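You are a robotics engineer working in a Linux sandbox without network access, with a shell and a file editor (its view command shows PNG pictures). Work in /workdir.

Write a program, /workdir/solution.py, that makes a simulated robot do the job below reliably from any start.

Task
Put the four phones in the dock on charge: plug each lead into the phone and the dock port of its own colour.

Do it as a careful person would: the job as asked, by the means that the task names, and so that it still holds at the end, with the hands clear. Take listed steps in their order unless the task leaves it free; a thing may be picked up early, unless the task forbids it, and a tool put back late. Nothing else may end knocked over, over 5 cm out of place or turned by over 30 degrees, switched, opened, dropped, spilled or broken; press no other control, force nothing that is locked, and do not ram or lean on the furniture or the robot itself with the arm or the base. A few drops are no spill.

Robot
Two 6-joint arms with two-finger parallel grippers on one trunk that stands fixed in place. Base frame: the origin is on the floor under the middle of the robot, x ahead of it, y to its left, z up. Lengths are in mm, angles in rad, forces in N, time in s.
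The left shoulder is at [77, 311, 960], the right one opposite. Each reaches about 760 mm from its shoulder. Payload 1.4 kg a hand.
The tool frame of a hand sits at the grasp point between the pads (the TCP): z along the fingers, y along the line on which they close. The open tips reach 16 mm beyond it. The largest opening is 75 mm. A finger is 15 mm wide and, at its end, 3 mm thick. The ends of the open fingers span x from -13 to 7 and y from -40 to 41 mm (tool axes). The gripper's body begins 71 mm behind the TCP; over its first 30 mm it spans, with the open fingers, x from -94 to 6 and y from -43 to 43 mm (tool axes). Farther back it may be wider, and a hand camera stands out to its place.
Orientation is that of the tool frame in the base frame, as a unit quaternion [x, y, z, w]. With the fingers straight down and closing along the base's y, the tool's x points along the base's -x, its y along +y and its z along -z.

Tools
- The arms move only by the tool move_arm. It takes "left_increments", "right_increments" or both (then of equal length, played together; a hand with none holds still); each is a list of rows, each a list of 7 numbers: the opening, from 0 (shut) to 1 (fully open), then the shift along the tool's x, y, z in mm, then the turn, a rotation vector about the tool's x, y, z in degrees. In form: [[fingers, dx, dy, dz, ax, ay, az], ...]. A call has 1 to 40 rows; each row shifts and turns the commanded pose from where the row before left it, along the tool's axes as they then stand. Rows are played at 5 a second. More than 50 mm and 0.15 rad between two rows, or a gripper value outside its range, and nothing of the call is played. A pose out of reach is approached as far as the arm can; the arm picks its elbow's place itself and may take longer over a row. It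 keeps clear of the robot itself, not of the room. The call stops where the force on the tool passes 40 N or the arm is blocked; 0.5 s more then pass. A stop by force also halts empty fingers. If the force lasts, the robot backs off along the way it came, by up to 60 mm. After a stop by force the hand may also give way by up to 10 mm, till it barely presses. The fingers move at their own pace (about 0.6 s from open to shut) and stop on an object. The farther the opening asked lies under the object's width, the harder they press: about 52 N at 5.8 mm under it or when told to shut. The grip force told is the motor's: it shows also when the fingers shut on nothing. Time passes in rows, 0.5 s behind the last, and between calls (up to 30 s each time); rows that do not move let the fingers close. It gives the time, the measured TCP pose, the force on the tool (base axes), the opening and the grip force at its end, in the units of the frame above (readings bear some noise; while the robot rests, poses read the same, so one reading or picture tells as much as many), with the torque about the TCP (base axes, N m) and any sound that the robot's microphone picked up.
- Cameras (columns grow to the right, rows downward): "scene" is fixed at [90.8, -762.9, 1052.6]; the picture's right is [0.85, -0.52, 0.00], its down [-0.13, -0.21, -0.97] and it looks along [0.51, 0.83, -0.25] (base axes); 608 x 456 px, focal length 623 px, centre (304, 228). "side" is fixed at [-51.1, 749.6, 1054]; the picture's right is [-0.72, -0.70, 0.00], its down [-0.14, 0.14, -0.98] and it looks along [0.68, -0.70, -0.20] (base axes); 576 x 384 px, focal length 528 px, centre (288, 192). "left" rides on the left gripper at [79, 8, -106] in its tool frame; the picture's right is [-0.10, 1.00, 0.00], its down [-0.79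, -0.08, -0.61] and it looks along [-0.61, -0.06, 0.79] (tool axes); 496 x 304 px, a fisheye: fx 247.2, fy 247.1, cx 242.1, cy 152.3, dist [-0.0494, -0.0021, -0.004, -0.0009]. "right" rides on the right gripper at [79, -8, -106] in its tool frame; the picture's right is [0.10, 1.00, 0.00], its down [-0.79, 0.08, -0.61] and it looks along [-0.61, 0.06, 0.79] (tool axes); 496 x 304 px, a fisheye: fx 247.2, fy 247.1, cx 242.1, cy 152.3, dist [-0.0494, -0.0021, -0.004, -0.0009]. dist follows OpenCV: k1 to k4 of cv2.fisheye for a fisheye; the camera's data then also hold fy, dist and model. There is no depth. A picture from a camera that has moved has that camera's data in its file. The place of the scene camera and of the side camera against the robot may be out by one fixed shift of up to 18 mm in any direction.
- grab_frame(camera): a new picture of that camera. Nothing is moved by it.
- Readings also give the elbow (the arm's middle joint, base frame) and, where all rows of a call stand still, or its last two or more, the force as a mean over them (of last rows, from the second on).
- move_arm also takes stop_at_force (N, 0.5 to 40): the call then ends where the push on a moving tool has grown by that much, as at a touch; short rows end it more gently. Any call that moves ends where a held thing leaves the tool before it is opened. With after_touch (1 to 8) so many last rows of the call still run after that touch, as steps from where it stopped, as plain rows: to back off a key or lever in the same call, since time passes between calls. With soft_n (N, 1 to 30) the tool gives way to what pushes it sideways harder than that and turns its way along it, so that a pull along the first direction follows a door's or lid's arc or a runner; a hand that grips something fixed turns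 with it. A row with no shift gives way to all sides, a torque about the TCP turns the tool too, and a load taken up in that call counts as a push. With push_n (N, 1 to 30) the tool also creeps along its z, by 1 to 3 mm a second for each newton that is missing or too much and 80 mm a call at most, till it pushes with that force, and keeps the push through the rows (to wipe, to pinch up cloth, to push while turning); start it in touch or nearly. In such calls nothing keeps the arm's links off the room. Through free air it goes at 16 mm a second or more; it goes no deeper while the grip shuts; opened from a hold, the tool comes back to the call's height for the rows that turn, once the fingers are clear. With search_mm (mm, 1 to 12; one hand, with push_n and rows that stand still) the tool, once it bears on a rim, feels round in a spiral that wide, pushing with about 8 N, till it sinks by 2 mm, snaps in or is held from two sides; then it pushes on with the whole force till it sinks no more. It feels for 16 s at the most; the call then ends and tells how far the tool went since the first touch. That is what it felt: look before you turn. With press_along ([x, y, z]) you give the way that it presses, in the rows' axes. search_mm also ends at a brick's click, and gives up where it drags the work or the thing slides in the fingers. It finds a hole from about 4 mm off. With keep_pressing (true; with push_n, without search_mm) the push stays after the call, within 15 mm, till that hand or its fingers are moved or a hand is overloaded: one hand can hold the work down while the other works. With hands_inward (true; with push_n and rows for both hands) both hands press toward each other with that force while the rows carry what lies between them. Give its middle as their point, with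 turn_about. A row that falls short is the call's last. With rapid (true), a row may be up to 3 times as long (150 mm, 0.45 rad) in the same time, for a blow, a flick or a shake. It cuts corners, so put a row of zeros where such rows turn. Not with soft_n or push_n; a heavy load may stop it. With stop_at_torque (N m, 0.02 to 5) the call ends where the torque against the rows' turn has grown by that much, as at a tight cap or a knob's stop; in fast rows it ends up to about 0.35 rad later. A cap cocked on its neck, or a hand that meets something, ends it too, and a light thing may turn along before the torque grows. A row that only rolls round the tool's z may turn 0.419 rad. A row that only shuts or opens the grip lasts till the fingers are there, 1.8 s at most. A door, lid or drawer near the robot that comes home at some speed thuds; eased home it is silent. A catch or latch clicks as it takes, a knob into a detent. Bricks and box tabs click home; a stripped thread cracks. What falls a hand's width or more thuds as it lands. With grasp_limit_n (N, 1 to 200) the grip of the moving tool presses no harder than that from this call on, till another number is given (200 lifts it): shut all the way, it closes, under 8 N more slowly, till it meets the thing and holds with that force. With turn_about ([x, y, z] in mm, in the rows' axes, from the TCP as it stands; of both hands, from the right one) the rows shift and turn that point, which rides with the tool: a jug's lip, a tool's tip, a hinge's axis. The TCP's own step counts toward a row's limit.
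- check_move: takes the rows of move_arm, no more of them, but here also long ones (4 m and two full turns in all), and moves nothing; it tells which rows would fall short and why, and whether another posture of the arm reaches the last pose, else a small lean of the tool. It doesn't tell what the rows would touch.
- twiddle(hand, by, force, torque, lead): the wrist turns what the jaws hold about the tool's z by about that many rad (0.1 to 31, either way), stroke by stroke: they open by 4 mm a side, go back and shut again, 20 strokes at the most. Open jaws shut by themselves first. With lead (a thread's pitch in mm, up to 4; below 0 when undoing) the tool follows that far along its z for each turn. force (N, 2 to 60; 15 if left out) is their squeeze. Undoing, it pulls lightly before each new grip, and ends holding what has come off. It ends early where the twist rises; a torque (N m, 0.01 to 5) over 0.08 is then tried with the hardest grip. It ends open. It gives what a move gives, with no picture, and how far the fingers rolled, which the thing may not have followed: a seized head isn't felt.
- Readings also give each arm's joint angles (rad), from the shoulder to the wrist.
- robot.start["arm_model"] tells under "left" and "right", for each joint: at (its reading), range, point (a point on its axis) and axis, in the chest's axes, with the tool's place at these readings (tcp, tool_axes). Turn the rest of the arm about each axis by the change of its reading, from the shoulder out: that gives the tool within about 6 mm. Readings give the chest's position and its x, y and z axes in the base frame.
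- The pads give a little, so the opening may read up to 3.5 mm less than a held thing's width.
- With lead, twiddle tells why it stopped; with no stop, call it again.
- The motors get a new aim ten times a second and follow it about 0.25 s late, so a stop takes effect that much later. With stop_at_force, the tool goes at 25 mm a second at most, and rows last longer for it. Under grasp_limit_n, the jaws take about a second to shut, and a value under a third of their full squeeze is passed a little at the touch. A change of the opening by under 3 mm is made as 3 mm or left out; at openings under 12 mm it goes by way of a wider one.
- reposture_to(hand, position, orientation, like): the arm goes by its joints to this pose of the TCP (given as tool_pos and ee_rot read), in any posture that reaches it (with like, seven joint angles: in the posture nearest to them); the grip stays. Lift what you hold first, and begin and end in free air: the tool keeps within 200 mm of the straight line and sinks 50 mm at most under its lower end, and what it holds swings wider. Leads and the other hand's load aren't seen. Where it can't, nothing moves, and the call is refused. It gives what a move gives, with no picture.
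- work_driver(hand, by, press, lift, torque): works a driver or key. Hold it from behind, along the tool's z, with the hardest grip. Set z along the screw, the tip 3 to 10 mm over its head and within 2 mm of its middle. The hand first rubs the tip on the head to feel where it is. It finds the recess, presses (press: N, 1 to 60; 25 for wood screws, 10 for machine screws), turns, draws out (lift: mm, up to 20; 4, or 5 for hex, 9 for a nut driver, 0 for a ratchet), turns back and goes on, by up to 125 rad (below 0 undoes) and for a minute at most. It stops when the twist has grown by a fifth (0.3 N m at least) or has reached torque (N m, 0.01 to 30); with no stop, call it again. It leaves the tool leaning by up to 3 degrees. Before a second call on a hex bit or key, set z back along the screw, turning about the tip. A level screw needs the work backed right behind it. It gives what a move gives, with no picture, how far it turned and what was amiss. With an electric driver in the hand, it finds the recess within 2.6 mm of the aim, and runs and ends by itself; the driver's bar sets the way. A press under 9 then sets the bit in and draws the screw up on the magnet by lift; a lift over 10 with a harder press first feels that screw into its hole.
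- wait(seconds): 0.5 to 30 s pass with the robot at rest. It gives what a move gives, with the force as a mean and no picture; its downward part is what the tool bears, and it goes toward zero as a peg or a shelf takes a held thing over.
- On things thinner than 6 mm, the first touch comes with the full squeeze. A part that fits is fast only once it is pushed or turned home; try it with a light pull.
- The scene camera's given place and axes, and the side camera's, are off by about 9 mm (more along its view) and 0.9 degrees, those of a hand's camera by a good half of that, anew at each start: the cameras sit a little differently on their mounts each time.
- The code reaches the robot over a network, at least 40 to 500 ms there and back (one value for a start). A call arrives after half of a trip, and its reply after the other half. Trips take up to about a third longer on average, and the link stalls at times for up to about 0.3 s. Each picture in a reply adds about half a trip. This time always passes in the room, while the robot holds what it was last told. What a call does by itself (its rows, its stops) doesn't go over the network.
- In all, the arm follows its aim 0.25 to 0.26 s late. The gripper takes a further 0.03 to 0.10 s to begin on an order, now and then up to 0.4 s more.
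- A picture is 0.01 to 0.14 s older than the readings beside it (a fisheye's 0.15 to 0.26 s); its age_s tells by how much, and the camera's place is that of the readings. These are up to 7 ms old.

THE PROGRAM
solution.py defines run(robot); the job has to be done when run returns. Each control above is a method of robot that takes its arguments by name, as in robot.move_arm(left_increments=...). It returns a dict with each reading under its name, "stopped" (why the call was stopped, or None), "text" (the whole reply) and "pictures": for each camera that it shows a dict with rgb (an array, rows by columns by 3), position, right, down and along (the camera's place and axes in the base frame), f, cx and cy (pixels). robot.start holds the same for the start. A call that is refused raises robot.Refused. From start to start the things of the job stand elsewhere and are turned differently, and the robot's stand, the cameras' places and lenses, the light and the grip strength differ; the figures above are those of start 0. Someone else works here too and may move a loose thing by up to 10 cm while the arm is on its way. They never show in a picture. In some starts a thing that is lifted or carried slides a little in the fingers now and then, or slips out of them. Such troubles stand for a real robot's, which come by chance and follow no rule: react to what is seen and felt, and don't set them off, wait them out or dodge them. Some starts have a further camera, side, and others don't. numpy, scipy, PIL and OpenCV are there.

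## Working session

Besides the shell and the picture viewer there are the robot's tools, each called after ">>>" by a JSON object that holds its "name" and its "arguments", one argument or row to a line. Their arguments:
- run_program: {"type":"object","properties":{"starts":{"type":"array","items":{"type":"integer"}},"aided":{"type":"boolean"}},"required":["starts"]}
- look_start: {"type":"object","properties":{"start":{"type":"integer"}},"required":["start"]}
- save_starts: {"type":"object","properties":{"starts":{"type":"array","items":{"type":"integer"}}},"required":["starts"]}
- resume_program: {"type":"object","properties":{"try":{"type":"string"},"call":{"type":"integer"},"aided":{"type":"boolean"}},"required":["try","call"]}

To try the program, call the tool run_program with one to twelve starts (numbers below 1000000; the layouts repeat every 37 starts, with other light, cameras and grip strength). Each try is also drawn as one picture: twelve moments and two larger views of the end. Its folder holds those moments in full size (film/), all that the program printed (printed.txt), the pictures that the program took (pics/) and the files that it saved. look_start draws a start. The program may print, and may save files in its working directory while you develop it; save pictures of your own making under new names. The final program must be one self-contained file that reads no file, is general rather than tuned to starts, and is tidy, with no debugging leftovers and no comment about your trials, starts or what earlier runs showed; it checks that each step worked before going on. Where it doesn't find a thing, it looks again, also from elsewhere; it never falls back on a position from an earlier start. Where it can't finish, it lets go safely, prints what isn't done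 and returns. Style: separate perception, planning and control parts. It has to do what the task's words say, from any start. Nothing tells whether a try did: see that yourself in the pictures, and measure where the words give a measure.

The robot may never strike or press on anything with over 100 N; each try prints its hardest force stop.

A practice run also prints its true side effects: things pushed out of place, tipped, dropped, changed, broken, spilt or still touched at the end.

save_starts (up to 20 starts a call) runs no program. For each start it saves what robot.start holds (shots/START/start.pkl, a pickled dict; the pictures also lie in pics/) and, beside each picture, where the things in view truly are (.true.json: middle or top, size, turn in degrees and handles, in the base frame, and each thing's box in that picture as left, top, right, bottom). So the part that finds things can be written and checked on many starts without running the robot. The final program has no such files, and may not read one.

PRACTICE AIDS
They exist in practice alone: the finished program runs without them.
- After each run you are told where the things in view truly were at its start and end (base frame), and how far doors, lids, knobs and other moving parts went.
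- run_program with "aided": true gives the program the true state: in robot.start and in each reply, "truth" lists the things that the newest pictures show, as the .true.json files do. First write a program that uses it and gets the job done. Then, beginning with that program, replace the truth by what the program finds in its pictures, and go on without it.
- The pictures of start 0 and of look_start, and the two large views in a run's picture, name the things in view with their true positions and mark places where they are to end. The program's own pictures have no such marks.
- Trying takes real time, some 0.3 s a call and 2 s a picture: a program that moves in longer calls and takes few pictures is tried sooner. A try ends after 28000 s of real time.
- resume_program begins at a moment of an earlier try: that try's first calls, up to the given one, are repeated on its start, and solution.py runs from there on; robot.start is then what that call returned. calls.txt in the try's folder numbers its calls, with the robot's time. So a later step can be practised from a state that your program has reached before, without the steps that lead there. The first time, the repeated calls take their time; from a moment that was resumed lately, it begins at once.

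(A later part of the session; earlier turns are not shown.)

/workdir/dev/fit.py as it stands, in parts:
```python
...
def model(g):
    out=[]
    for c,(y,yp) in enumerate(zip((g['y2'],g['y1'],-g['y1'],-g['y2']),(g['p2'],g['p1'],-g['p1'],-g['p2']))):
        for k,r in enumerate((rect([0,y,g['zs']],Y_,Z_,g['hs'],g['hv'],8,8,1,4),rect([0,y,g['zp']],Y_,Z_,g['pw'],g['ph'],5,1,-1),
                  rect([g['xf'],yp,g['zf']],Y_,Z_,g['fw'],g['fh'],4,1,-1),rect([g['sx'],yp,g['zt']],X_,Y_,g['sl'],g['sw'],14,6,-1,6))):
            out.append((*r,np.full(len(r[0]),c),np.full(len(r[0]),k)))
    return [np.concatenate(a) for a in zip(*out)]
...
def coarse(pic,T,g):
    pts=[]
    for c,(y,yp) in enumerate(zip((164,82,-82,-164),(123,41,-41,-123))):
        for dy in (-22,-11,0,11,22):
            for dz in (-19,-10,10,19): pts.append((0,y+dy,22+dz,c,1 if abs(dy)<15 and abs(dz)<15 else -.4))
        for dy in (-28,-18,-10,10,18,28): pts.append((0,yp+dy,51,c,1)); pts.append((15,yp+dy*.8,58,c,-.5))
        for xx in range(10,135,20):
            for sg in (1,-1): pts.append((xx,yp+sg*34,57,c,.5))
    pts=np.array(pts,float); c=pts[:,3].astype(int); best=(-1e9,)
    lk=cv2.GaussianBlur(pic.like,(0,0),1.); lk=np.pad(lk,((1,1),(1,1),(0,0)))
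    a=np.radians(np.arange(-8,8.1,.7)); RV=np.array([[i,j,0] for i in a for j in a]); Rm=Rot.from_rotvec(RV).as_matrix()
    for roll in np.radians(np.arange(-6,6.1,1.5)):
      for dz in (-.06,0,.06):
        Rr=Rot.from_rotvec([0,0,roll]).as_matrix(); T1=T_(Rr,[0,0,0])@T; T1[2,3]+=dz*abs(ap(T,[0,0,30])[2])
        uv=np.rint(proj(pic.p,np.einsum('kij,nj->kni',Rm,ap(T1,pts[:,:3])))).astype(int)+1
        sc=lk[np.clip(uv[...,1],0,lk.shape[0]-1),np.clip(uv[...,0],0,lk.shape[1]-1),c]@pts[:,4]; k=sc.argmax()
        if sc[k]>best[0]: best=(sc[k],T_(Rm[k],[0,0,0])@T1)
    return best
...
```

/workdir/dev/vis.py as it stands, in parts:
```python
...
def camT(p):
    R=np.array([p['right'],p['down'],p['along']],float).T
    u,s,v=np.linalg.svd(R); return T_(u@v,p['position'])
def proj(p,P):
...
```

```bash
cd /workdir; mkdir -p src; cat > src/a_head.py <<'E'
"""Put the four phones in the dock on charge.

Each lead goes with its wide plug into the dock port of its colour and with its slim plug
into the phone of its colour. All fine work is guided by the hand cameras.

Lengths are in mm, forces in N and turns in degrees (joint angles in rad). Unless said
otherwise, poses are in the dock frame: its origin lies on the bench under the middle of the
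dock's front, x points into the dock, y to the left and z up.
"""
import itertools
from collections import namedtuple

import cv2
import numpy as np
from scipy.ndimage import gaussian_filter1d, maximum_filter
from scipy.optimize import least_squares
from scipy.spatial.transform import Rotation

# ======================================================================================
# Shapes of the things and of the hand
# ======================================================================================

PlugShape = namedtuple("PlugShape", "name length width height tip")
WIDE = PlugShape("wide", 26.0, 16.0, 9.0, 9.0)
SLIM = PlugShape("slim", 23.0, 13.0, 8.0, 7.0)
PLUG_ROUNDING = 1.0

COLOURS = ("yellow", "purple", "green", "orange")
BENCH_HEIGHT = 720.0
DOCK_DEPTH, DOCK_HALF_WIDTH, DOCK_TOP = 144.0, 185.0, 58.0
DOCK_PORTS_Y, DOCK_PORT_Z = (164.0, 82.0, -82.0, -164.0), 22.0
PHONE_PORTS_Y, PHONE_PORT_Z = (123.0, 41.0, -41.0, -123.0), 51.0

FULL_OPENING = 75.0
# The corner of the fingertips on the camera's side, in the tool frame. A "hand pose" has its
# origin there and the tool's axes.
TIP_CORNER = np.array([7.0, 0.0, 16.0])
# Sections of a finger in the hand frame: z, x of its far edge, thickness.
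FINGER_SECTIONS = np.array([[0, -11, 3], [-16, -23, 6], [-36, -42, 17], [-56, -67, 29], [-74, -101, 38]], float)

X_AXIS, Y_AXIS, Z_AXIS = np.eye(3)


class Trouble(Exception):
    """A step did not work out."""


# ======================================================================================
# Geometry
# ======================================================================================

def frame(rotation=None, origin=(0.0, 0.0, 0.0)):
    pose = np.eye(4)
    if rotation is not None:
        pose[:3, :3] = rotation
    pose[:3, 3] = origin
    return pose


def invert(pose):
    return frame(pose[:3, :3].T, -pose[:3, :3].T @ pose[:3, 3])


def carry(pose, points):
    return np.asarray(points, float) @ pose[:3, :3].T + pose[:3, 3]


def twist(vector):
    """The pose of a shift and a rotation vector."""
    return frame(cv2.Rodrigues(np.radians(np.asarray(vector[3:], float)))[0], vector[:3])


def untwist(pose):
    return np.r_[pose[:3, 3], Rotation.from_matrix(pose[:3, :3]).as_rotvec(degrees=True)]


def level(x, y, z, yaw=0.0):
    return twist([x, y, z, 0, 0, yaw])


def shifted(pose, by):
    return frame(pose[:3, :3], pose[:3, 3] + by)


def heading(pose):
    """The yaw of a plug or of a hand, read from its y axis."""
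    return float(np.degrees(np.arctan2(-pose[0, 1], pose[1, 1])))


def hand_pose(point, yaw, tilt):
    """Fingers down at a point, leaning back by tilt so that the camera looks along yaw."""
    return level(*point, yaw) @ twist([0, 0, 0, 0, 180 - tilt, 0])


def unit(vectors):
    return vectors / (np.linalg.norm(vectors, axis=-1, keepdims=True) + 1e-9)


def rotation_of(columns):
    u, _, vt = np.linalg.svd(np.array(columns, float).T)
    return u @ vt


E
cat > src/b_perception.py <<'E'
# ======================================================================================
# Perception
# ======================================================================================

# log(R/G) and log(B/G) of the four colours, then of grey, wood and other things around.
HUES = np.array([[0.2, -1.55], [0.42, 0.75], [-0.8, -0.5], [0.72, -1.1],
                 [0, 0], [0.14, -0.6], [-0.55, 0.12], [-0.45, 0.5], [0.8, -0.2], [-0.2, -0.5]])
PAINTS = unit(np.exp(np.insert(HUES[:4], 1, 0.0, axis=1)))
DARK = -1

# Points on the edges of a model, with the way out of its paint, the way along the edge and the
# index of the paint's colour (or DARK).
Outline = namedtuple("Outline", "points outward along paint")
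Fit = namedtuple("Fit", "values pose information inliers share")


def join(outlines):
    return Outline(*(np.concatenate(parts) for parts in zip(*outlines)))


def select(outline, keep):
    return Outline(*(part[keep] for part in outline))


def edge(start, end, places, outward, paint):
    start, end = np.asarray(start, float), np.asarray(end, float)
    count = len(places)
    return Outline(start + np.outer(places, end - start), np.tile(outward, (count, 1)).astype(float),
                   np.tile(unit(end - start), (count, 1)), np.full(count, paint))


def rectangle(middle, half_u, half_v, counts, paint, hole=False):
    """The outline of a painted rectangle, or of a rectangular hole in paint."""
    sides = []
    for across, along, count in ((half_v, half_u, counts[0]), (half_u, half_v, counts[1])):
        places = np.linspace(0.14, 0.86, count) if count > 1 else [0.5]
        for side in (across, -across):
            sides.append(edge(middle + side - along, middle + side + along, places,
                              unit(-side if hole else side), paint))
    return join(sides)


def dock_outline(paints):
    """The coloured squares on the dock's front and the ports in them."""
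    parts = []
    for y, paint in zip(DOCK_PORTS_Y, paints):
        port = np.array([0, y, DOCK_PORT_Z])
        parts.append(rectangle(port - 0.8 * Z_AXIS, 15 * Y_AXIS, 14.65 * Z_AXIS, (8, 8), paint))
        parts.append(rectangle(port, 7.35 * Y_AXIS, 3.55 * Z_AXIS, (5, 1), paint, hole=True))
    return join(parts)


def phone_outline(slot, paint):
    """A phone's port and screen."""
    y = PHONE_PORTS_Y[slot]
    return join([rectangle(np.array([0, y, PHONE_PORT_Z]), 5.55 * Y_AXIS, 2.6 * Z_AXIS, (4, 2), paint, hole=True),
                 rectangle(np.array([69.8, y, DOCK_TOP]), 63.7 * X_AXIS, 30.5 * Y_AXIS, (14, 6), paint, hole=True)])


def fingertip_outline(opening):
    """The fingertips as the hand's own camera sees them, in the hand frame."""
    parts = []
    for side in (1, -1):
        corners = np.array([[0, 5.6, -16], [0, 2.75, 0], [0, 0, 0], [-11, 0, -0.2], [-23, 0, -13.6]])
        corners[:, 1] = side * (corners[:, 1] + opening / 2)
        places = (np.linspace(0.05, 0.88, 8), (0.35, 0.5, 0.65), np.linspace(0.25, 0.9, 4), np.linspace(0.15, 0.95, 6))
        outwards = (side * Y_AXIS, Z_AXIS, -side * Y_AXIS, -side * Y_AXIS)
        parts += [edge(a, b, p, o, DARK) for a, b, p, o in zip(corners, corners[1:], places, outwards)]
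    return join(parts)


def plug_outline(shape, paint, eye):
    """The silhouette of a plug's body from eye, less what its cord hides.

    The plug frame has its origin where the metal tip leaves the body, and x along the tip.
    """
    half = np.array([shape.length, shape.width, shape.height]) / 2 - PLUG_ROUNDING
    middle = np.array([-shape.length / 2, 0, 0])
    parts = []
    for axis, count in enumerate((7, 9, 4)):
        along = np.eye(3)[axis]
        for signs in itertools.product((1, -1), repeat=2):
            corner = np.insert(np.array(signs, float), axis, 0.0)
            centre = middle + corner * half
            normal = unit(np.cross(along, eye - centre))
            normal *= np.sign(normal @ corner)
            if np.all(normal * corner >= 0):
                rim, reach = centre + PLUG_ROUNDING * normal, along * (half[axis] - 0.8)
                parts.append(edge(rim - reach, rim + reach, np.linspace(0, 1, count), normal, paint))
    outline = join(parts)
    cord = np.outer(-shape.length - np.arange(0, 22, 2.0), X_AXIS) - eye
    sights = unit(outline.points - eye)
    misses = np.linalg.norm(np.cross(sights[:, None], cord[None]), axis=2)
    return select(outline, (misses > np.interp(np.arange(11), (0, 5), (4.2, 3.3))).all(axis=1))


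class Picture:
    """A picture of a hand camera, with its lens and a map of how like each colour it is."""

    def __init__(self, data):
        self.rgb = data["rgb"].astype(np.float32)
        self.focal = np.array([data["f"], data.get("fy", data["f"])])
        self.centre = np.array([data["cx"], data["cy"]])
        self.lens = np.r_[np.array(data["dist"])[::-1], 1.0]
        self.read_pose = frame(rotation_of([data["right"], data["down"], data["along"]]), data["position"])
        smooth = cv2.GaussianBlur(self.rgb, (0, 0), 0.7) + 3
        hue = np.log(smooth[..., [0, 2]] / smooth[..., 1:2])
        distance = ((hue[:, :, None] - HUES.astype(np.float32)) ** 2).sum(axis=-1) / (2 * 0.22 ** 2)
        weight = np.exp(distance.min(axis=-1, keepdims=True) - distance)
        self.brightness = smooth.max(axis=-1)
        lit = (cv2.GaussianBlur(self.brightness, (0, 0), 1.5) > 12).astype(np.float32)
        self.visible = cv2.erode(lit, np.ones((7, 7), np.uint8), borderValue=0)
        self.likeness = (weight / weight.sum(axis=-1, keepdims=True))[..., :4] * lit[..., None]

    def project(self, points):
        radius = np.hypot(points[..., 0], points[..., 1]) + 1e-9
        angle = np.arctan2(radius, points[..., 2])
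        bent = np.where(angle < 1.45, angle * np.polyval(self.lens, angle ** 2), 9.0)
        return points[..., :2] * (bent / radius)[..., None] * self.focal + self.centre

    @staticmethod
    def sample(image, pixels):
        flat = pixels.reshape(-1, 2).astype(np.float32)
        grid = np.vstack([flat, np.zeros((-len(flat) % 512, 2), np.float32)]).reshape(-1, 512, 2)
        values = cv2.remap(image, grid, None, cv2.INTER_LINEAR).reshape(-1, *image.shape[2:])
        return values[:len(flat)].reshape(pixels.shape[:-1] + image.shape[2:])

    def hide_fingers(self, hand_in_camera, opening):
        """Take what the fingers cover out of the visible part."""
        for side in (1, -1):
            rings = [[[x, side * (opening / 2 + y), z] for x, y in ((0, 0), (0, thick), (far, 0), (far / 2, thick))]
                     for z, far, thick in FINGER_SECTIONS]
            for low, high in zip(rings, rings[1:]):
                hull = cv2.convexHull(np.rint(self.project(carry(hand_in_camera, low + high))).astype(np.int32))
                cv2.fillConvexPoly(self.visible, hull, 0.0)
                cv2.polylines(self.visible, [hull], True, 0.0, 3)


def find_edges(picture, pose, outline, reach, masked):
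    """Search across each point of an outline for its edge, up to reach pixels either way.

    Returns the places found, the directions of search and which of them can be trusted.
    """
    pixels = picture.project(carry(pose, outline.points))
    along = unit(picture.project(carry(pose, outline.points + outline.along)) - pixels)
    across = np.c_[along[:, 1], -along[:, 0]]
    scale = ((picture.project(carry(pose, outline.points + outline.outward)) - pixels) * across).sum(axis=1)
    across *= np.sign(scale)[:, None]
    steps = np.arange(-reach - 3, reach + 3.01, 0.5)
    line = pixels[:, None] + steps[:, None] * across[:, None]
    rgb = sum(picture.sample(picture.rgb, line + 0.8 * k * along[:, None]) for k in (-1, 0, 1)) / 3
    inner, outer = slice(2, -10), slice(10, -2)
    if outline.paint[0] == DARK:
        signal = -rgb.max(axis=2)
        fitting = (signal[:, outer] < 1.4 * signal[:, inner]) & (signal[:, inner] > -110)
    else:
        paint = PAINTS[outline.paint]
        ground = unit(rgb[:, len(steps) // 2 + int(min(reach, 2)) * 2 + 3] + 6 * (reach > 2) * rgb.mean(axis=(1, 2))[:, None])
        ground[(ground * paint).sum(axis=1) > 0.975] = 3 ** -0.5
        signal = (rgb * unit(paint - (paint * ground).sum(axis=1, keepdims=True) * ground)[:, None]).sum(axis=2)
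        likeness = np.take_along_axis(picture.sample(picture.likeness, line), outline.paint[:, None, None], 2)[..., 0]
        fitting = (likeness[:, inner] > 0.3) & (signal[:, outer] < 0.6 * signal[:, inner])
    fall = -2 * gaussian_filter1d(signal, 1.5, axis=1, order=1)
    fitting &= (fall[:, 6:-6] >= fall[:, 5:-7]) & (fall[:, 6:-6] > fall[:, 7:-5])
    score = fitting * fall[:, 6:-6] * np.exp(-0.5 * (steps[6:-6] / (0.8 * reach)) ** 2)
    rows, best = np.arange(len(pixels)), score.argmax(axis=1) + 6
    before, peak, after = fall[rows, best - 1], fall[rows, best], fall[rows, best + 1]
    offset = steps[best] + 0.25 * np.clip((before - after) / np.minimum(before - 2 * peak + after, -1e-6), -2, 2)
    seen = np.abs(scale) > 0.25
    if masked:
        seen &= picture.sample(picture.visible, pixels) > 0.99
    return pixels + offset[:, None] * across, across, seen & (score.max(axis=1) > 1.2), seen


def fit_outline(picture, outline, place, spread, start=None, reaches=(3, 2, 1.5), masked=True):
    """Fit a model's edges to a picture.

    place(values) is the model's pose in the camera, and the values are expected to be zero
    within spread. outline is an Outline, or a function of the camera's place in the model.
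    """
    spread = np.asarray(spread, float)
    values = np.zeros(len(spread)) if start is None else np.array(start, float)
    for reach in reaches:
        pose = place(values)
        edges = outline(invert(pose)[:3, 3]) if callable(outline) else outline
        found, across, good, seen = find_edges(picture, pose, edges, reach, masked)
        points, found, across = edges.points[good], found[good], across[good]
        noise = max(0.4, reach / 4)

        def misfit(trial):
            return ((picture.project(carry(place(trial), points)) - found) * across).sum(axis=1) / noise

        for _ in range(4):
            error = misfit(values)
            slopes = np.stack([(misfit(values + 0.01 * step) - error) / 0.01 for step in np.eye(len(values))], axis=1)
            weighted = slopes.T / (1 + error ** 2)
            information = weighted @ slopes / 2
            values -= np.linalg.solve(information + np.diag(spread ** -2), weighted @ error / 2 + values / spread ** 2)
    inliers = int((np.abs(misfit(values)) * noise < 0.7).sum())
    return Fit(values, place(values), information, inliers, inliers / max(1, seen.sum()))


def find_camera_mount(pictures, given_mount):
    """Where the camera truly sits on the hand, from pictures of the wide open fingers."""
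    outline = fingertip_outline(FULL_OPENING)
    lateral = np.arange(-15, 15.1, 1.5)
    shifts = np.array(list(itertools.product(lateral, lateral, np.arange(-27, 27.1, 3))))
    to_camera = invert(given_mount)
    rim = carry(to_camera, outline.points)[None] - shifts[:, None]
    outward = 1.3 * outline.outward @ to_camera[:3, :3].T
    lens = pictures[0]
    inside, outside = lens.project(rim - outward), lens.project(rim + outward)
    score = 0
    for picture in pictures:
        light = np.log(picture.brightness + 10)
        score = score + np.clip(picture.sample(light, outside) - picture.sample(light, inside), -0.3, 0.7).sum(axis=1)
    start = np.r_[shifts[score.argmax()], 0, 0, 0]
    fits = [fit_outline(picture, outline, lambda v: invert(given_mount @ twist(v)), [8, 8, 15, 0.4, 0.4, 0.4],
                        start, masked=False) for picture in pictures]
    good = [fit.values for fit in fits if fit.share > 0.8]
    return given_mount @ twist(np.median(good, axis=0)) if good else None


def dock_marks():
    """Points that show the colour of a slot (positive weight) or must not: x, y, z, slot, weight."""
    marks = []
    for slot, (port_y, phone_y) in enumerate(zip(DOCK_PORTS_Y, PHONE_PORTS_Y)):
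        marks += [(0, port_y + y, DOCK_PORT_Z + z, slot, 1.0) for y in (-10, 10) for z in (-9, 8)]
        marks += [(0, port_y + y, DOCK_PORT_Z + z, slot, -0.7) for y, z in ((-24, 0), (24, 0), (0, -23))]
        marks += [(0, phone_y + y, PHONE_PORT_Z + 1, slot, 1.0) for y in (-26, -14, 14, 26)]
        marks += [(x, phone_y + y, DOCK_TOP - 1, slot, 0.7) for x in (20, 55, 90, 125) for y in (-33.5, 33.5)]
        marks += [(x, phone_y + y, DOCK_TOP, slot, -0.7) for x in (22, 110) for y in (-16, 16)]
    return np.array(marks, float)


def score_dock_poses(picture, poses, blur):
    """For each pose of the dock in the camera, how well each slot shows each colour."""
    marks = dock_marks()
    points = np.einsum("kij,nj->kni", poses[:, :3, :3], marks[:, :3]) + poses[:, None, :3, 3]
    shown = picture.sample(cv2.GaussianBlur(picture.likeness, (0, 0), blur), picture.project(points))
    return (shown * marks[:, 4, None].astype(np.float32)).reshape(len(poses), 4, -1, 4).sum(axis=2)


def search_dock(picture, camera):
    """Search the bench for the dock. Returns its pose in camera's frame of reference and the
    colours of its slots from left to right, or None."""
    orders = np.array(list(itertools.permutations(range(4))))
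    to_camera = invert(camera)
    best, spans = np.array([470.0, 0.0, BENCH_HEIGHT, 0.0]), ((220, 7), (330, 7), (0, 1), (24, 6))
    for blur in (3.0, 1.5, 0.8):
        grid = best + np.array(list(itertools.product(*(np.arange(-s, s + 0.1, step) for s, step in spans))))
        turns = Rotation.from_rotvec(np.outer(grid[:, 3], Z_AXIS), degrees=True).as_matrix()
        poses = np.tile(np.eye(4), (len(grid), 1, 1))
        poses[:, :3, :3], poses[:, :3, 3] = turns, grid[:, :3]
        shown = np.concatenate([score_dock_poses(picture, to_camera @ part, blur)
                                for part in np.array_split(poses, 1 + len(poses) // 4000)])
        totals = shown[:, np.arange(4), orders].sum(axis=2)
        index, order = np.unravel_index(totals.argmax(), totals.shape)
        best, spans = grid[index], ((18, 3), (18, 3), (18, 6), (6, 1.5))
    if totals.max() < 14 or np.sort(shown[index, np.arange(4), orders[order]])[1] < 1.5:
        return None
    return level(*best), tuple(orders[order])


def fit_dock(picture, hand, mount, paints, spread, reaches=(3, 2, 1.5)):
    """Fit the dock's edges; the values are the correction of the expected hand pose."""
    outline = join([dock_outline(paints)] + [phone_outline(slot, paint) for slot, paint in enumerate(paints)])
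    return fit_outline(picture, outline, lambda v: invert(hand @ twist(v) @ mount), spread, reaches=reaches)


def fit_plug(picture, camera, shape, paint, pose, spread, reaches=(3, 2, 1.5), masked=True):
    """Fit a plug's silhouette near an expected pose. Returns the fit and the pose found."""
    centre = frame(origin=(-shape.length / 2, 0, 0))
    fit = fit_outline(picture, lambda eye: plug_outline(shape, paint, eye),
                      lambda v: invert(camera) @ pose @ centre @ twist(v) @ invert(centre),
                      spread, reaches=reaches, masked=masked)
    return fit, camera @ fit.pose


class BenchMap:
    """A picture's colours laid out on the bench at the height of a lying plug, 1 mm a cell."""

    def __init__(self, picture, camera, middle, radius):
        self.corner = np.asarray(middle[:2], float) - radius
        x, y = np.meshgrid(*(self.corner[:, None] + np.arange(2 * radius + 1)))
        pixels = picture.project(carry(invert(camera), np.dstack([x, y, np.full_like(x, 4.5)])))
        eye = camera[:3, 3]
        steep = np.hypot(x - eye[0], y - eye[1]) < 2.2 * eye[2]
        behind_dock = np.zeros_like(steep)
        for share in np.linspace(0, min(1.0, DOCK_TOP / eye[2]), 8):
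            at_x, at_y = x + share * (eye[0] - x), y + share * (eye[1] - y)
            behind_dock |= (at_x > 0) & (at_x < DOCK_DEPTH) & (np.abs(at_y) < DOCK_HALF_WIDTH)
        self.seen = (picture.sample(picture.visible, pixels) > 0.99) & steep & ~behind_dock
        self.likeness = picture.sample(picture.likeness, pixels) * self.seen[..., None]

    def at(self, paint, points):
        return Picture.sample(np.ascontiguousarray(self.likeness[..., paint]), np.asarray(points)[..., :2] - self.corner)

    def plug_candidates(self, paint, count):
        """The most plug-like places of a colour: the body's middle and its yaw."""
        x, y = np.meshgrid(*[np.arange(-24, 25.0)] * 2)
        yaws = np.arange(-180, 180, 7.5)
        image = np.ascontiguousarray(self.likeness[..., paint])
        scores = []
        for yaw in np.radians(yaws):
            along, across = x * np.cos(yaw) + y * np.sin(yaw), np.abs(y * np.cos(yaw) - x * np.sin(yaw))
            body = (np.abs(along) < 11) & (across < 5.5)
            neck = (along < -14) & (along > -22) & (across < 2)
            flank = (np.abs(along) < 12) & (across > 11) & (across < 15)
            ahead = (along > 17) & (along < 22) & (across < 7)
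            kernel = sum(weight * part / part.sum() for weight, part in ((1, body), (0.3, neck), (-0.7, flank), (-0.5, ahead)))
            scores.append(cv2.filter2D(image, -1, kernel.astype(np.float32), borderType=cv2.BORDER_CONSTANT))
        score = np.max(scores, axis=0)
        peaks = np.argwhere((score == maximum_filter(score, 17)) & (score > 0.55))
        peaks = sorted(peaks, key=lambda peak: -score[tuple(peak)])[:count]
        return [(self.corner + (column, row), yaws[np.argmax([s[row, column] for s in scores])]) for row, column in peaks]


def find_plugs(picture, camera, paint, middle, radius):
    """The plugs of a colour that lie on the bench, best first: (fit, shape, pose)."""
    bench = BenchMap(picture, camera, middle, radius)
    plugs = []
    for place, yaw in bench.plug_candidates(paint, 4):
        fits = []
        for shape in (WIDE, SLIM):
            pose = level(*place, shape.height / 2, yaw) @ level(shape.length / 2, 0, 0)
            fit, pose = fit_plug(picture, camera, shape, paint, pose, [8, 8, 1.5, 2, 2, 15], (5, 3, 2, 1.5))
            fits.append((fit, shape, pose))
        best = max(fits, key=lambda entry: entry[0].share - abs(entry[0].values[2]) / 20)
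        if best[0].share > 0.5 and best[0].inliers >= 10:
            plugs.append(best)
    return sorted(plugs, key=lambda entry: -entry[0].share)


E
cat > dev/build.sh <<'E'
#!/bin/bash
cd /workdir; cat src/[a-z]_*.py > dev/core.py
E
chmod +x dev/build.sh; dev/build.sh
cat > dev/dbg.py <<'E'
import sys,pickle,json,glob,time
sys.path.insert(0,'/workdir/dev')
from core import *
np.set_printoptions(precision=2,suppress=True,linewidth=220)
def read_hand(r,h): return frame(Rotation.from_quat(r[h+'_ee_rot']).as_matrix(),r[h+'_tool_pos'])@frame(origin=TIP_CORNER)
def views(run):
    L=pickle.load(open(run+'/log.pkl','rb')); out=[]; TT={}
    for k,r in L:
        for t in r.get('truth',[]): TT.setdefault(t['name'],t)
        if k!='pic': last=r; continue
        for c,p in r['pictures'].items():
            if c in('left','right'): out.append((c,p,last))
    return L[0][1],TT,out
def true_dock(TT):
    t=TT['charging dock']; return level(*t['centre'][:2],720,t['yaw']+90)@level(-72,0,0)
def true_plug(t,shape): return level(*t['centre'][:2],720+shape.height/2,t['yaw']+90)@level((45 if shape is WIDE else 40)/2-shape.tip,0,0)
def canvas(pic,k,gamma=.7): return cv2.resize((255*(pic.rgb/255)**gamma).astype(np.uint8),None,fx=k,fy=k,interpolation=cv2.INTER_CUBIC)[...,::-1].copy()
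def dots(im,uv,k,col=(255,255,255),r=12):
    for u in uv:
        if np.abs(u).max()<2000: cv2.circle(im,tuple(np.int32(((u+.5)*k-.5)*16)),r,col,-1,cv2.LINE_AA,4)
def grid(ims,cols):
    H=max(i.shape[0] for i in ims);W=max(i.shape[1] for i in ims)
    ims=[cv2.copyMakeBorder(i,0,H-i.shape[0],0,W-i.shape[1],0) for i in ims]
    while len(ims)%cols: ims.append(ims[0]*0)
    return np.vstack([np.hstack(ims[i:i+cols]) for i in range(0,len(ims),cols)])
E
cat > dev/t11.py <<'E'
from dbg import *
ims=[]
for s in (10,31,29):
    st,TT,vs=views(f'runs/005_start{s}'); D=true_dock(TT)
    for h in ('left','right'):
        given=invert(read_hand(st,h))@Picture(st['pictures'][h]).read_pose
        vv=[(Picture(p),r) for c,p,r in vs if c==h]
        t=time.time(); M=find_camera_mount([Picture(st['pictures'][h]),vv[0][0],vv[1][0]],given); t1=time.time()
        pic=vv[0][0]; hand=pic.read_pose@invert(given); pic.hide_fingers(invert(M),75)
        f=search_dock(pic,hand@M); t2=time.time()
        print(s,h,untwist(invert(given)@M),'dock',f and (untwist(invert(D)@f[0]),f[1]),round(t1-t,1),round(t2-t1,1))
        if not f: continue
        H=invert(f[0])@hand
        fit=fit_dock(pic,H,M,f[1],[20,20,20,4,4,4],(7,5,3,2,1.5)); print('    ',fit.values,fit.inliers,round(fit.share,2))
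        cam=invert(fit.pose); t=time.time()
        im=canvas(pic,1.5); im[cv2.resize(pic.visible,None,fx=1.5,fy=1.5)<.5,2]=150
        for paint in range(4):
            for pf,shape,pose in find_plugs(pic,cam,paint,(80,300 if h=='left' else -300),220):
                e=untwist(invert(true_plug(TT[f'{shape.name} {COLOURS[paint]} plug'],shape))@D@pose)
                print('      ',COLOURS[paint],shape.name,round(pf.share,2),pf.inliers,e)
        ims.append(im)
        pic=vv[8][0]; pic.hide_fingers(invert(M),vv[8][1][h+'_gripper_width']); im=canvas(pic,1.5); im[cv2.resize(pic.visible,None,fx=1.5,fy=1.5)<.5,2]=150; ims.append(im)
cv2.imwrite('v/a.png',grid(ims[:4],2))
E
python3 dev/t11.py
```

```text
10 left [-1.65  1.43 17.74 -0.04 -0.05  0.06] dock (array([16.07,  2.95,  6.  ,  0.  ,  0.  ,  4.  ]), (np.int64(0), np.int64(1), np.int64(2), np.int64(3))) 0.1 1.7
     [-0.66 -3.17 -7.04 -0.95  1.4  -1.2 ] 120 0.42
       yellow wide 0.88 22 [-3.54 -0.62 -0.66 -0.49  0.81  5.81]
       yellow wide 0.69 20 [ -29.79   -3.58    0.05   -1.15   -0.77 -173.93]
       purple wide 0.83 29 [-0.81  0.83 -0.56  0.12  0.73  4.84]
       purple slim 0.82 27 [-3.3   0.   -0.07  0.17 -0.22  1.6 ]
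       green slim 0.63 19 [107.01 429.07  -0.01  -0.04  -0.13 -96.95]
10 right [ 1.79 -0.23  2.39 -0.02  0.06 -0.03] dock (array([ -6.92,   3.76, -12.  ,   0.  ,   0.  ,   5.5 ]), (np.int64(0), np.int64(1), np.int64(2), np.int64(3))) 0.1 1.5
     [-16.83  -5.24  19.39  -3.17   2.75  -1.18] 169 0.54
       green slim 0.94 32 [-0.29 42.74  0.25 -0.72 -0.04 -2.98]
       green slim 0.52 17 [-1.73  1.67 -0.19  0.64 -0.29 -1.06]
       orange slim 0.97 32 [-3.06  2.27 -0.55 -0.02  0.82 -4.12]
       orange wide 0.83 29 [-3.54  1.58 -0.71 -0.52  0.93 -3.6 ]
31 left [ 7.69 -6.99 13.61  0.03  0.08  0.09] dock (array([-5.37, -9.31,  0.  ,  0.  ,  0.  , -2.  ]), (np.int64(0), np.int64(1), np.int64(2), np.int64(3))) 0.1 1.5
     [-0.98 -2.55 -1.18 -0.53  0.3  -0.06] 194 0.58
       yellow slim 0.88 29 [-7.78 40.73  0.3  -0.34 -0.54 -8.24]
       yellow wide 0.83 29 [ -31.02   -0.5     0.32   -2.2    -0.32 -176.31]
       yellow slim 0.79 26 [-5.72  0.17 -0.23 -0.02  0.07 -0.85]
       yellow slim 0.55 18 [-35.48   0.6   -0.    -0.02   0.07 179.31]
       purple slim 0.55 12 [ -30.34   38.24    0.54   -0.26   -0.03 -159.53]
31 right [ 3.   -3.19 -2.35  0.01  0.11 -0.11] dock (array([-0.75,  8.54, 18.  ,  0.  ,  0.  , -0.5 ]), (np.int64(0), np.int64(1), np.int64(2), np.int64(3))) 0.1 1.5
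     [-13.68   7.27  -5.42   0.3    3.13   0.37] 104 0.43
       green slim 0.65 22 [-4.52  6.24 -0.13  0.2  -0.26 15.09]
       orange slim 1.0 33 [-7.93 46.91  0.5  -0.06 -0.89 -2.19]
       orange slim 0.91 30 [-32.2   47.37   0.47  -0.67  -0.13 178.11]
       orange slim 0.73 24 [-6.7   8.3  -0.46  0.23  0.53  8.49]
29 left [ 4.37 -5.57 -2.53  0.06  0.05  0.09] dock (array([ 1.99, -1.67,  6.  ,  0.  ,  0.  ,  1.5 ]), (np.int64(0), np.int64(1), np.int64(2), np.int64(3))) 0.1 2.1
     [-0.02 -0.25 -7.07 -1.16  1.   -0.84] 123 0.4
       yellow slim 0.94 31 [-2.01 -1.12 -0.43  0.29  0.59  4.05]
       yellow wide 0.82 28 [-2.04 -1.16 -0.82 -0.17  0.99  4.24]
       yellow wide 0.74 26 [ -28.06   -3.25   -0.05   -1.55   -0.53 -175.51]
       purple wide 0.97 34 [-1.34 -0.3  -0.36  0.25  0.26  2.74]
       purple slim 0.85 28 [-2.09 -1.2  -0.36 -0.47  0.37 -3.33]
       green slim 0.6 18 [125.3  432.59  -0.2   -0.64  -0.26 -93.72]
29 right [-4.21 -3.63  4.92  0.02  0.04 -0.06] dock (array([ 15.75, -73.04,   6.  ,   0.  ,   0.  ,  -4.5 ]), (np.int64(1), np.int64(2), np.int64(3), np.int64(0))) 0.1 1.6
     [-1.41  9.67 -3.71  1.76  1.57  1.82] 75 0.29
       orange wide 1.0 34 [17.52 81.59 -0.54 -0.73  0.16 -2.19]
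       orange slim 0.97 32 [16.85 81.74 -0.4  -0.68  0.09 -2.53]
```

View /workdir/v/a.png

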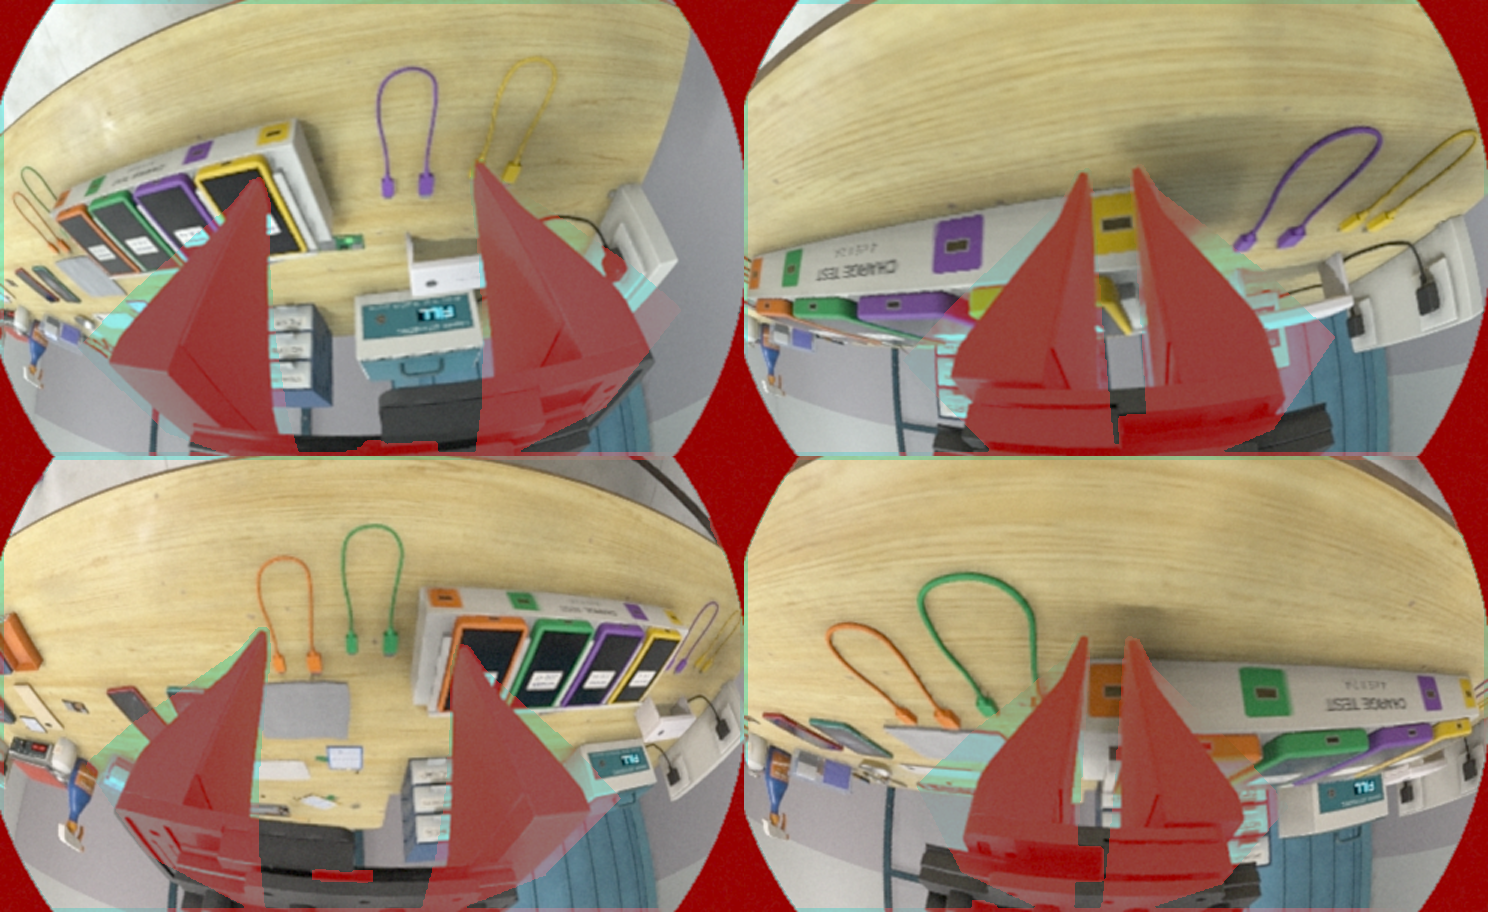

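```bash
cd /workdir; ls; ls src dev runs; cat src/a_head.py
```

```text
dev
pics
runs
shots
solution.py
src
start0
v
dev:
__pycache__
build.sh
core.py
crop.py
dbg.py
fit.py
kin.py
mont.py
sheet.py
summ.py
t1.py
t10.py
t11.py
t2.py
t3.py
t4.py
t5.py
t6.py
t7.py
t8.py
t9.py
vis.py
xlib.py

runs:
003_start4
004_start10
005_start10
005_start29
005_start31
006_start10
007_start29

src:
a_head.py
b_perception.py
"""Put the four phones in the dock on charge.

Each lead goes with its wide plug into the dock port of its colour and with its slim plug
into the phone of its colour. All fine work is guided by the hand cameras.

Lengths are in mm, forces in N and turns in degrees (joint angles in rad). Unless said
otherwise, poses are in the dock frame: its origin lies on the bench under the middle of the
dock's front, x points into the dock, y to the left and z up.
"""
import itertools
from collections import namedtuple

import cv2
import numpy as np
from scipy.ndimage import gaussian_filter1d, maximum_filter
from scipy.optimize import least_squares
from scipy.spatial.transform import Rotation

# ======================================================================================
# Shapes of the things and of the hand
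# ======================================================================================

PlugShape = namedtuple("PlugShape", "name length width height tip")
WIDE = PlugShape("wide", 26.0, 16.0, 9.0, 9.0)
SLIM = PlugShape("slim", 23.0, 13.0, 8.0, 7.0)
PLUG_ROUNDING = 1.0

COLOURS = ("yellow", "purple", "green", "orange")
BENCH_HEIGHT = 720.0
DOCK_DEPTH, DOCK_HALF_WIDTH, DOCK_TOP = 144.0, 185.0, 58.0
DOCK_PORTS_Y, DOCK_PORT_Z = (164.0, 82.0, -82.0, -164.0), 22.0
PHONE_PORTS_Y, PHONE_PORT_Z = (123.0, 41.0, -41.0, -123.0), 51.0

FULL_OPENING = 75.0
# The corner of the fingertips on the camera's side, in the tool frame. A "hand pose" has its
# origin there and the tool's axes.
TIP_CORNER = np.array([7.0, 0.0, 16.0])
# Sections of a finger in the hand frame: z, x of its far edge, thickness.
FINGER_SECTIONS = np.array([[0, -11, 3], [-16, -23, 6], [-36, -42, 17], [-56, -67, 29], [-74, -101, 38]], float)

X_AXIS, Y_AXIS, Z_AXIS = np.eye(3)


class Trouble(Exception):
    """A step did not work out."""


# ======================================================================================
# Geometry
# ======================================================================================

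def frame(rotation=None, origin=(0.0, 0.0, 0.0)):
    pose = np.eye(4)
    if rotation is not None:
        pose[:3, :3] = rotation
    pose[:3, 3] = origin
    return pose


def invert(pose):
    return frame(pose[:3, :3].T, -pose[:3, :3].T @ pose[:3, 3])


def carry(pose, points):
    return np.asarray(points, float) @ pose[:3, :3].T + pose[:3, 3]


def twist(vector):
    """The pose of a shift and a rotation vector."""
    return frame(cv2.Rodrigues(np.radians(np.asarray(vector[3:], float)))[0], vector[:3])


def untwist(pose):
    return np.r_[pose[:3, 3], Rotation.from_matrix(pose[:3, :3]).as_rotvec(degrees=True)]


def level(x, y, z, yaw=0.0):
    return twist([x, y, z, 0, 0, yaw])


def shifted(pose, by):
    return frame(pose[:3, :3], pose[:3, 3] + by)


def heading(pose):
    """The yaw of a plug or of a hand, read from its y axis."""
    return float(np.degrees(np.arctan2(-pose[0, 1], pose[1, 1])))


def hand_pose(point, yaw, tilt):
    """Fingers down at a point, leaning back by tilt so that the camera looks along yaw."""
    return level(*point, yaw) @ twist([0, 0, 0, 0, 180 - tilt, 0])


def unit(vectors):
    return vectors / (np.linalg.norm(vectors, axis=-1, keepdims=True) + 1e-9)


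def rotation_of(columns):
    u, _, vt = np.linalg.svd(np.array(columns, float).T)
    return u @ vt
```

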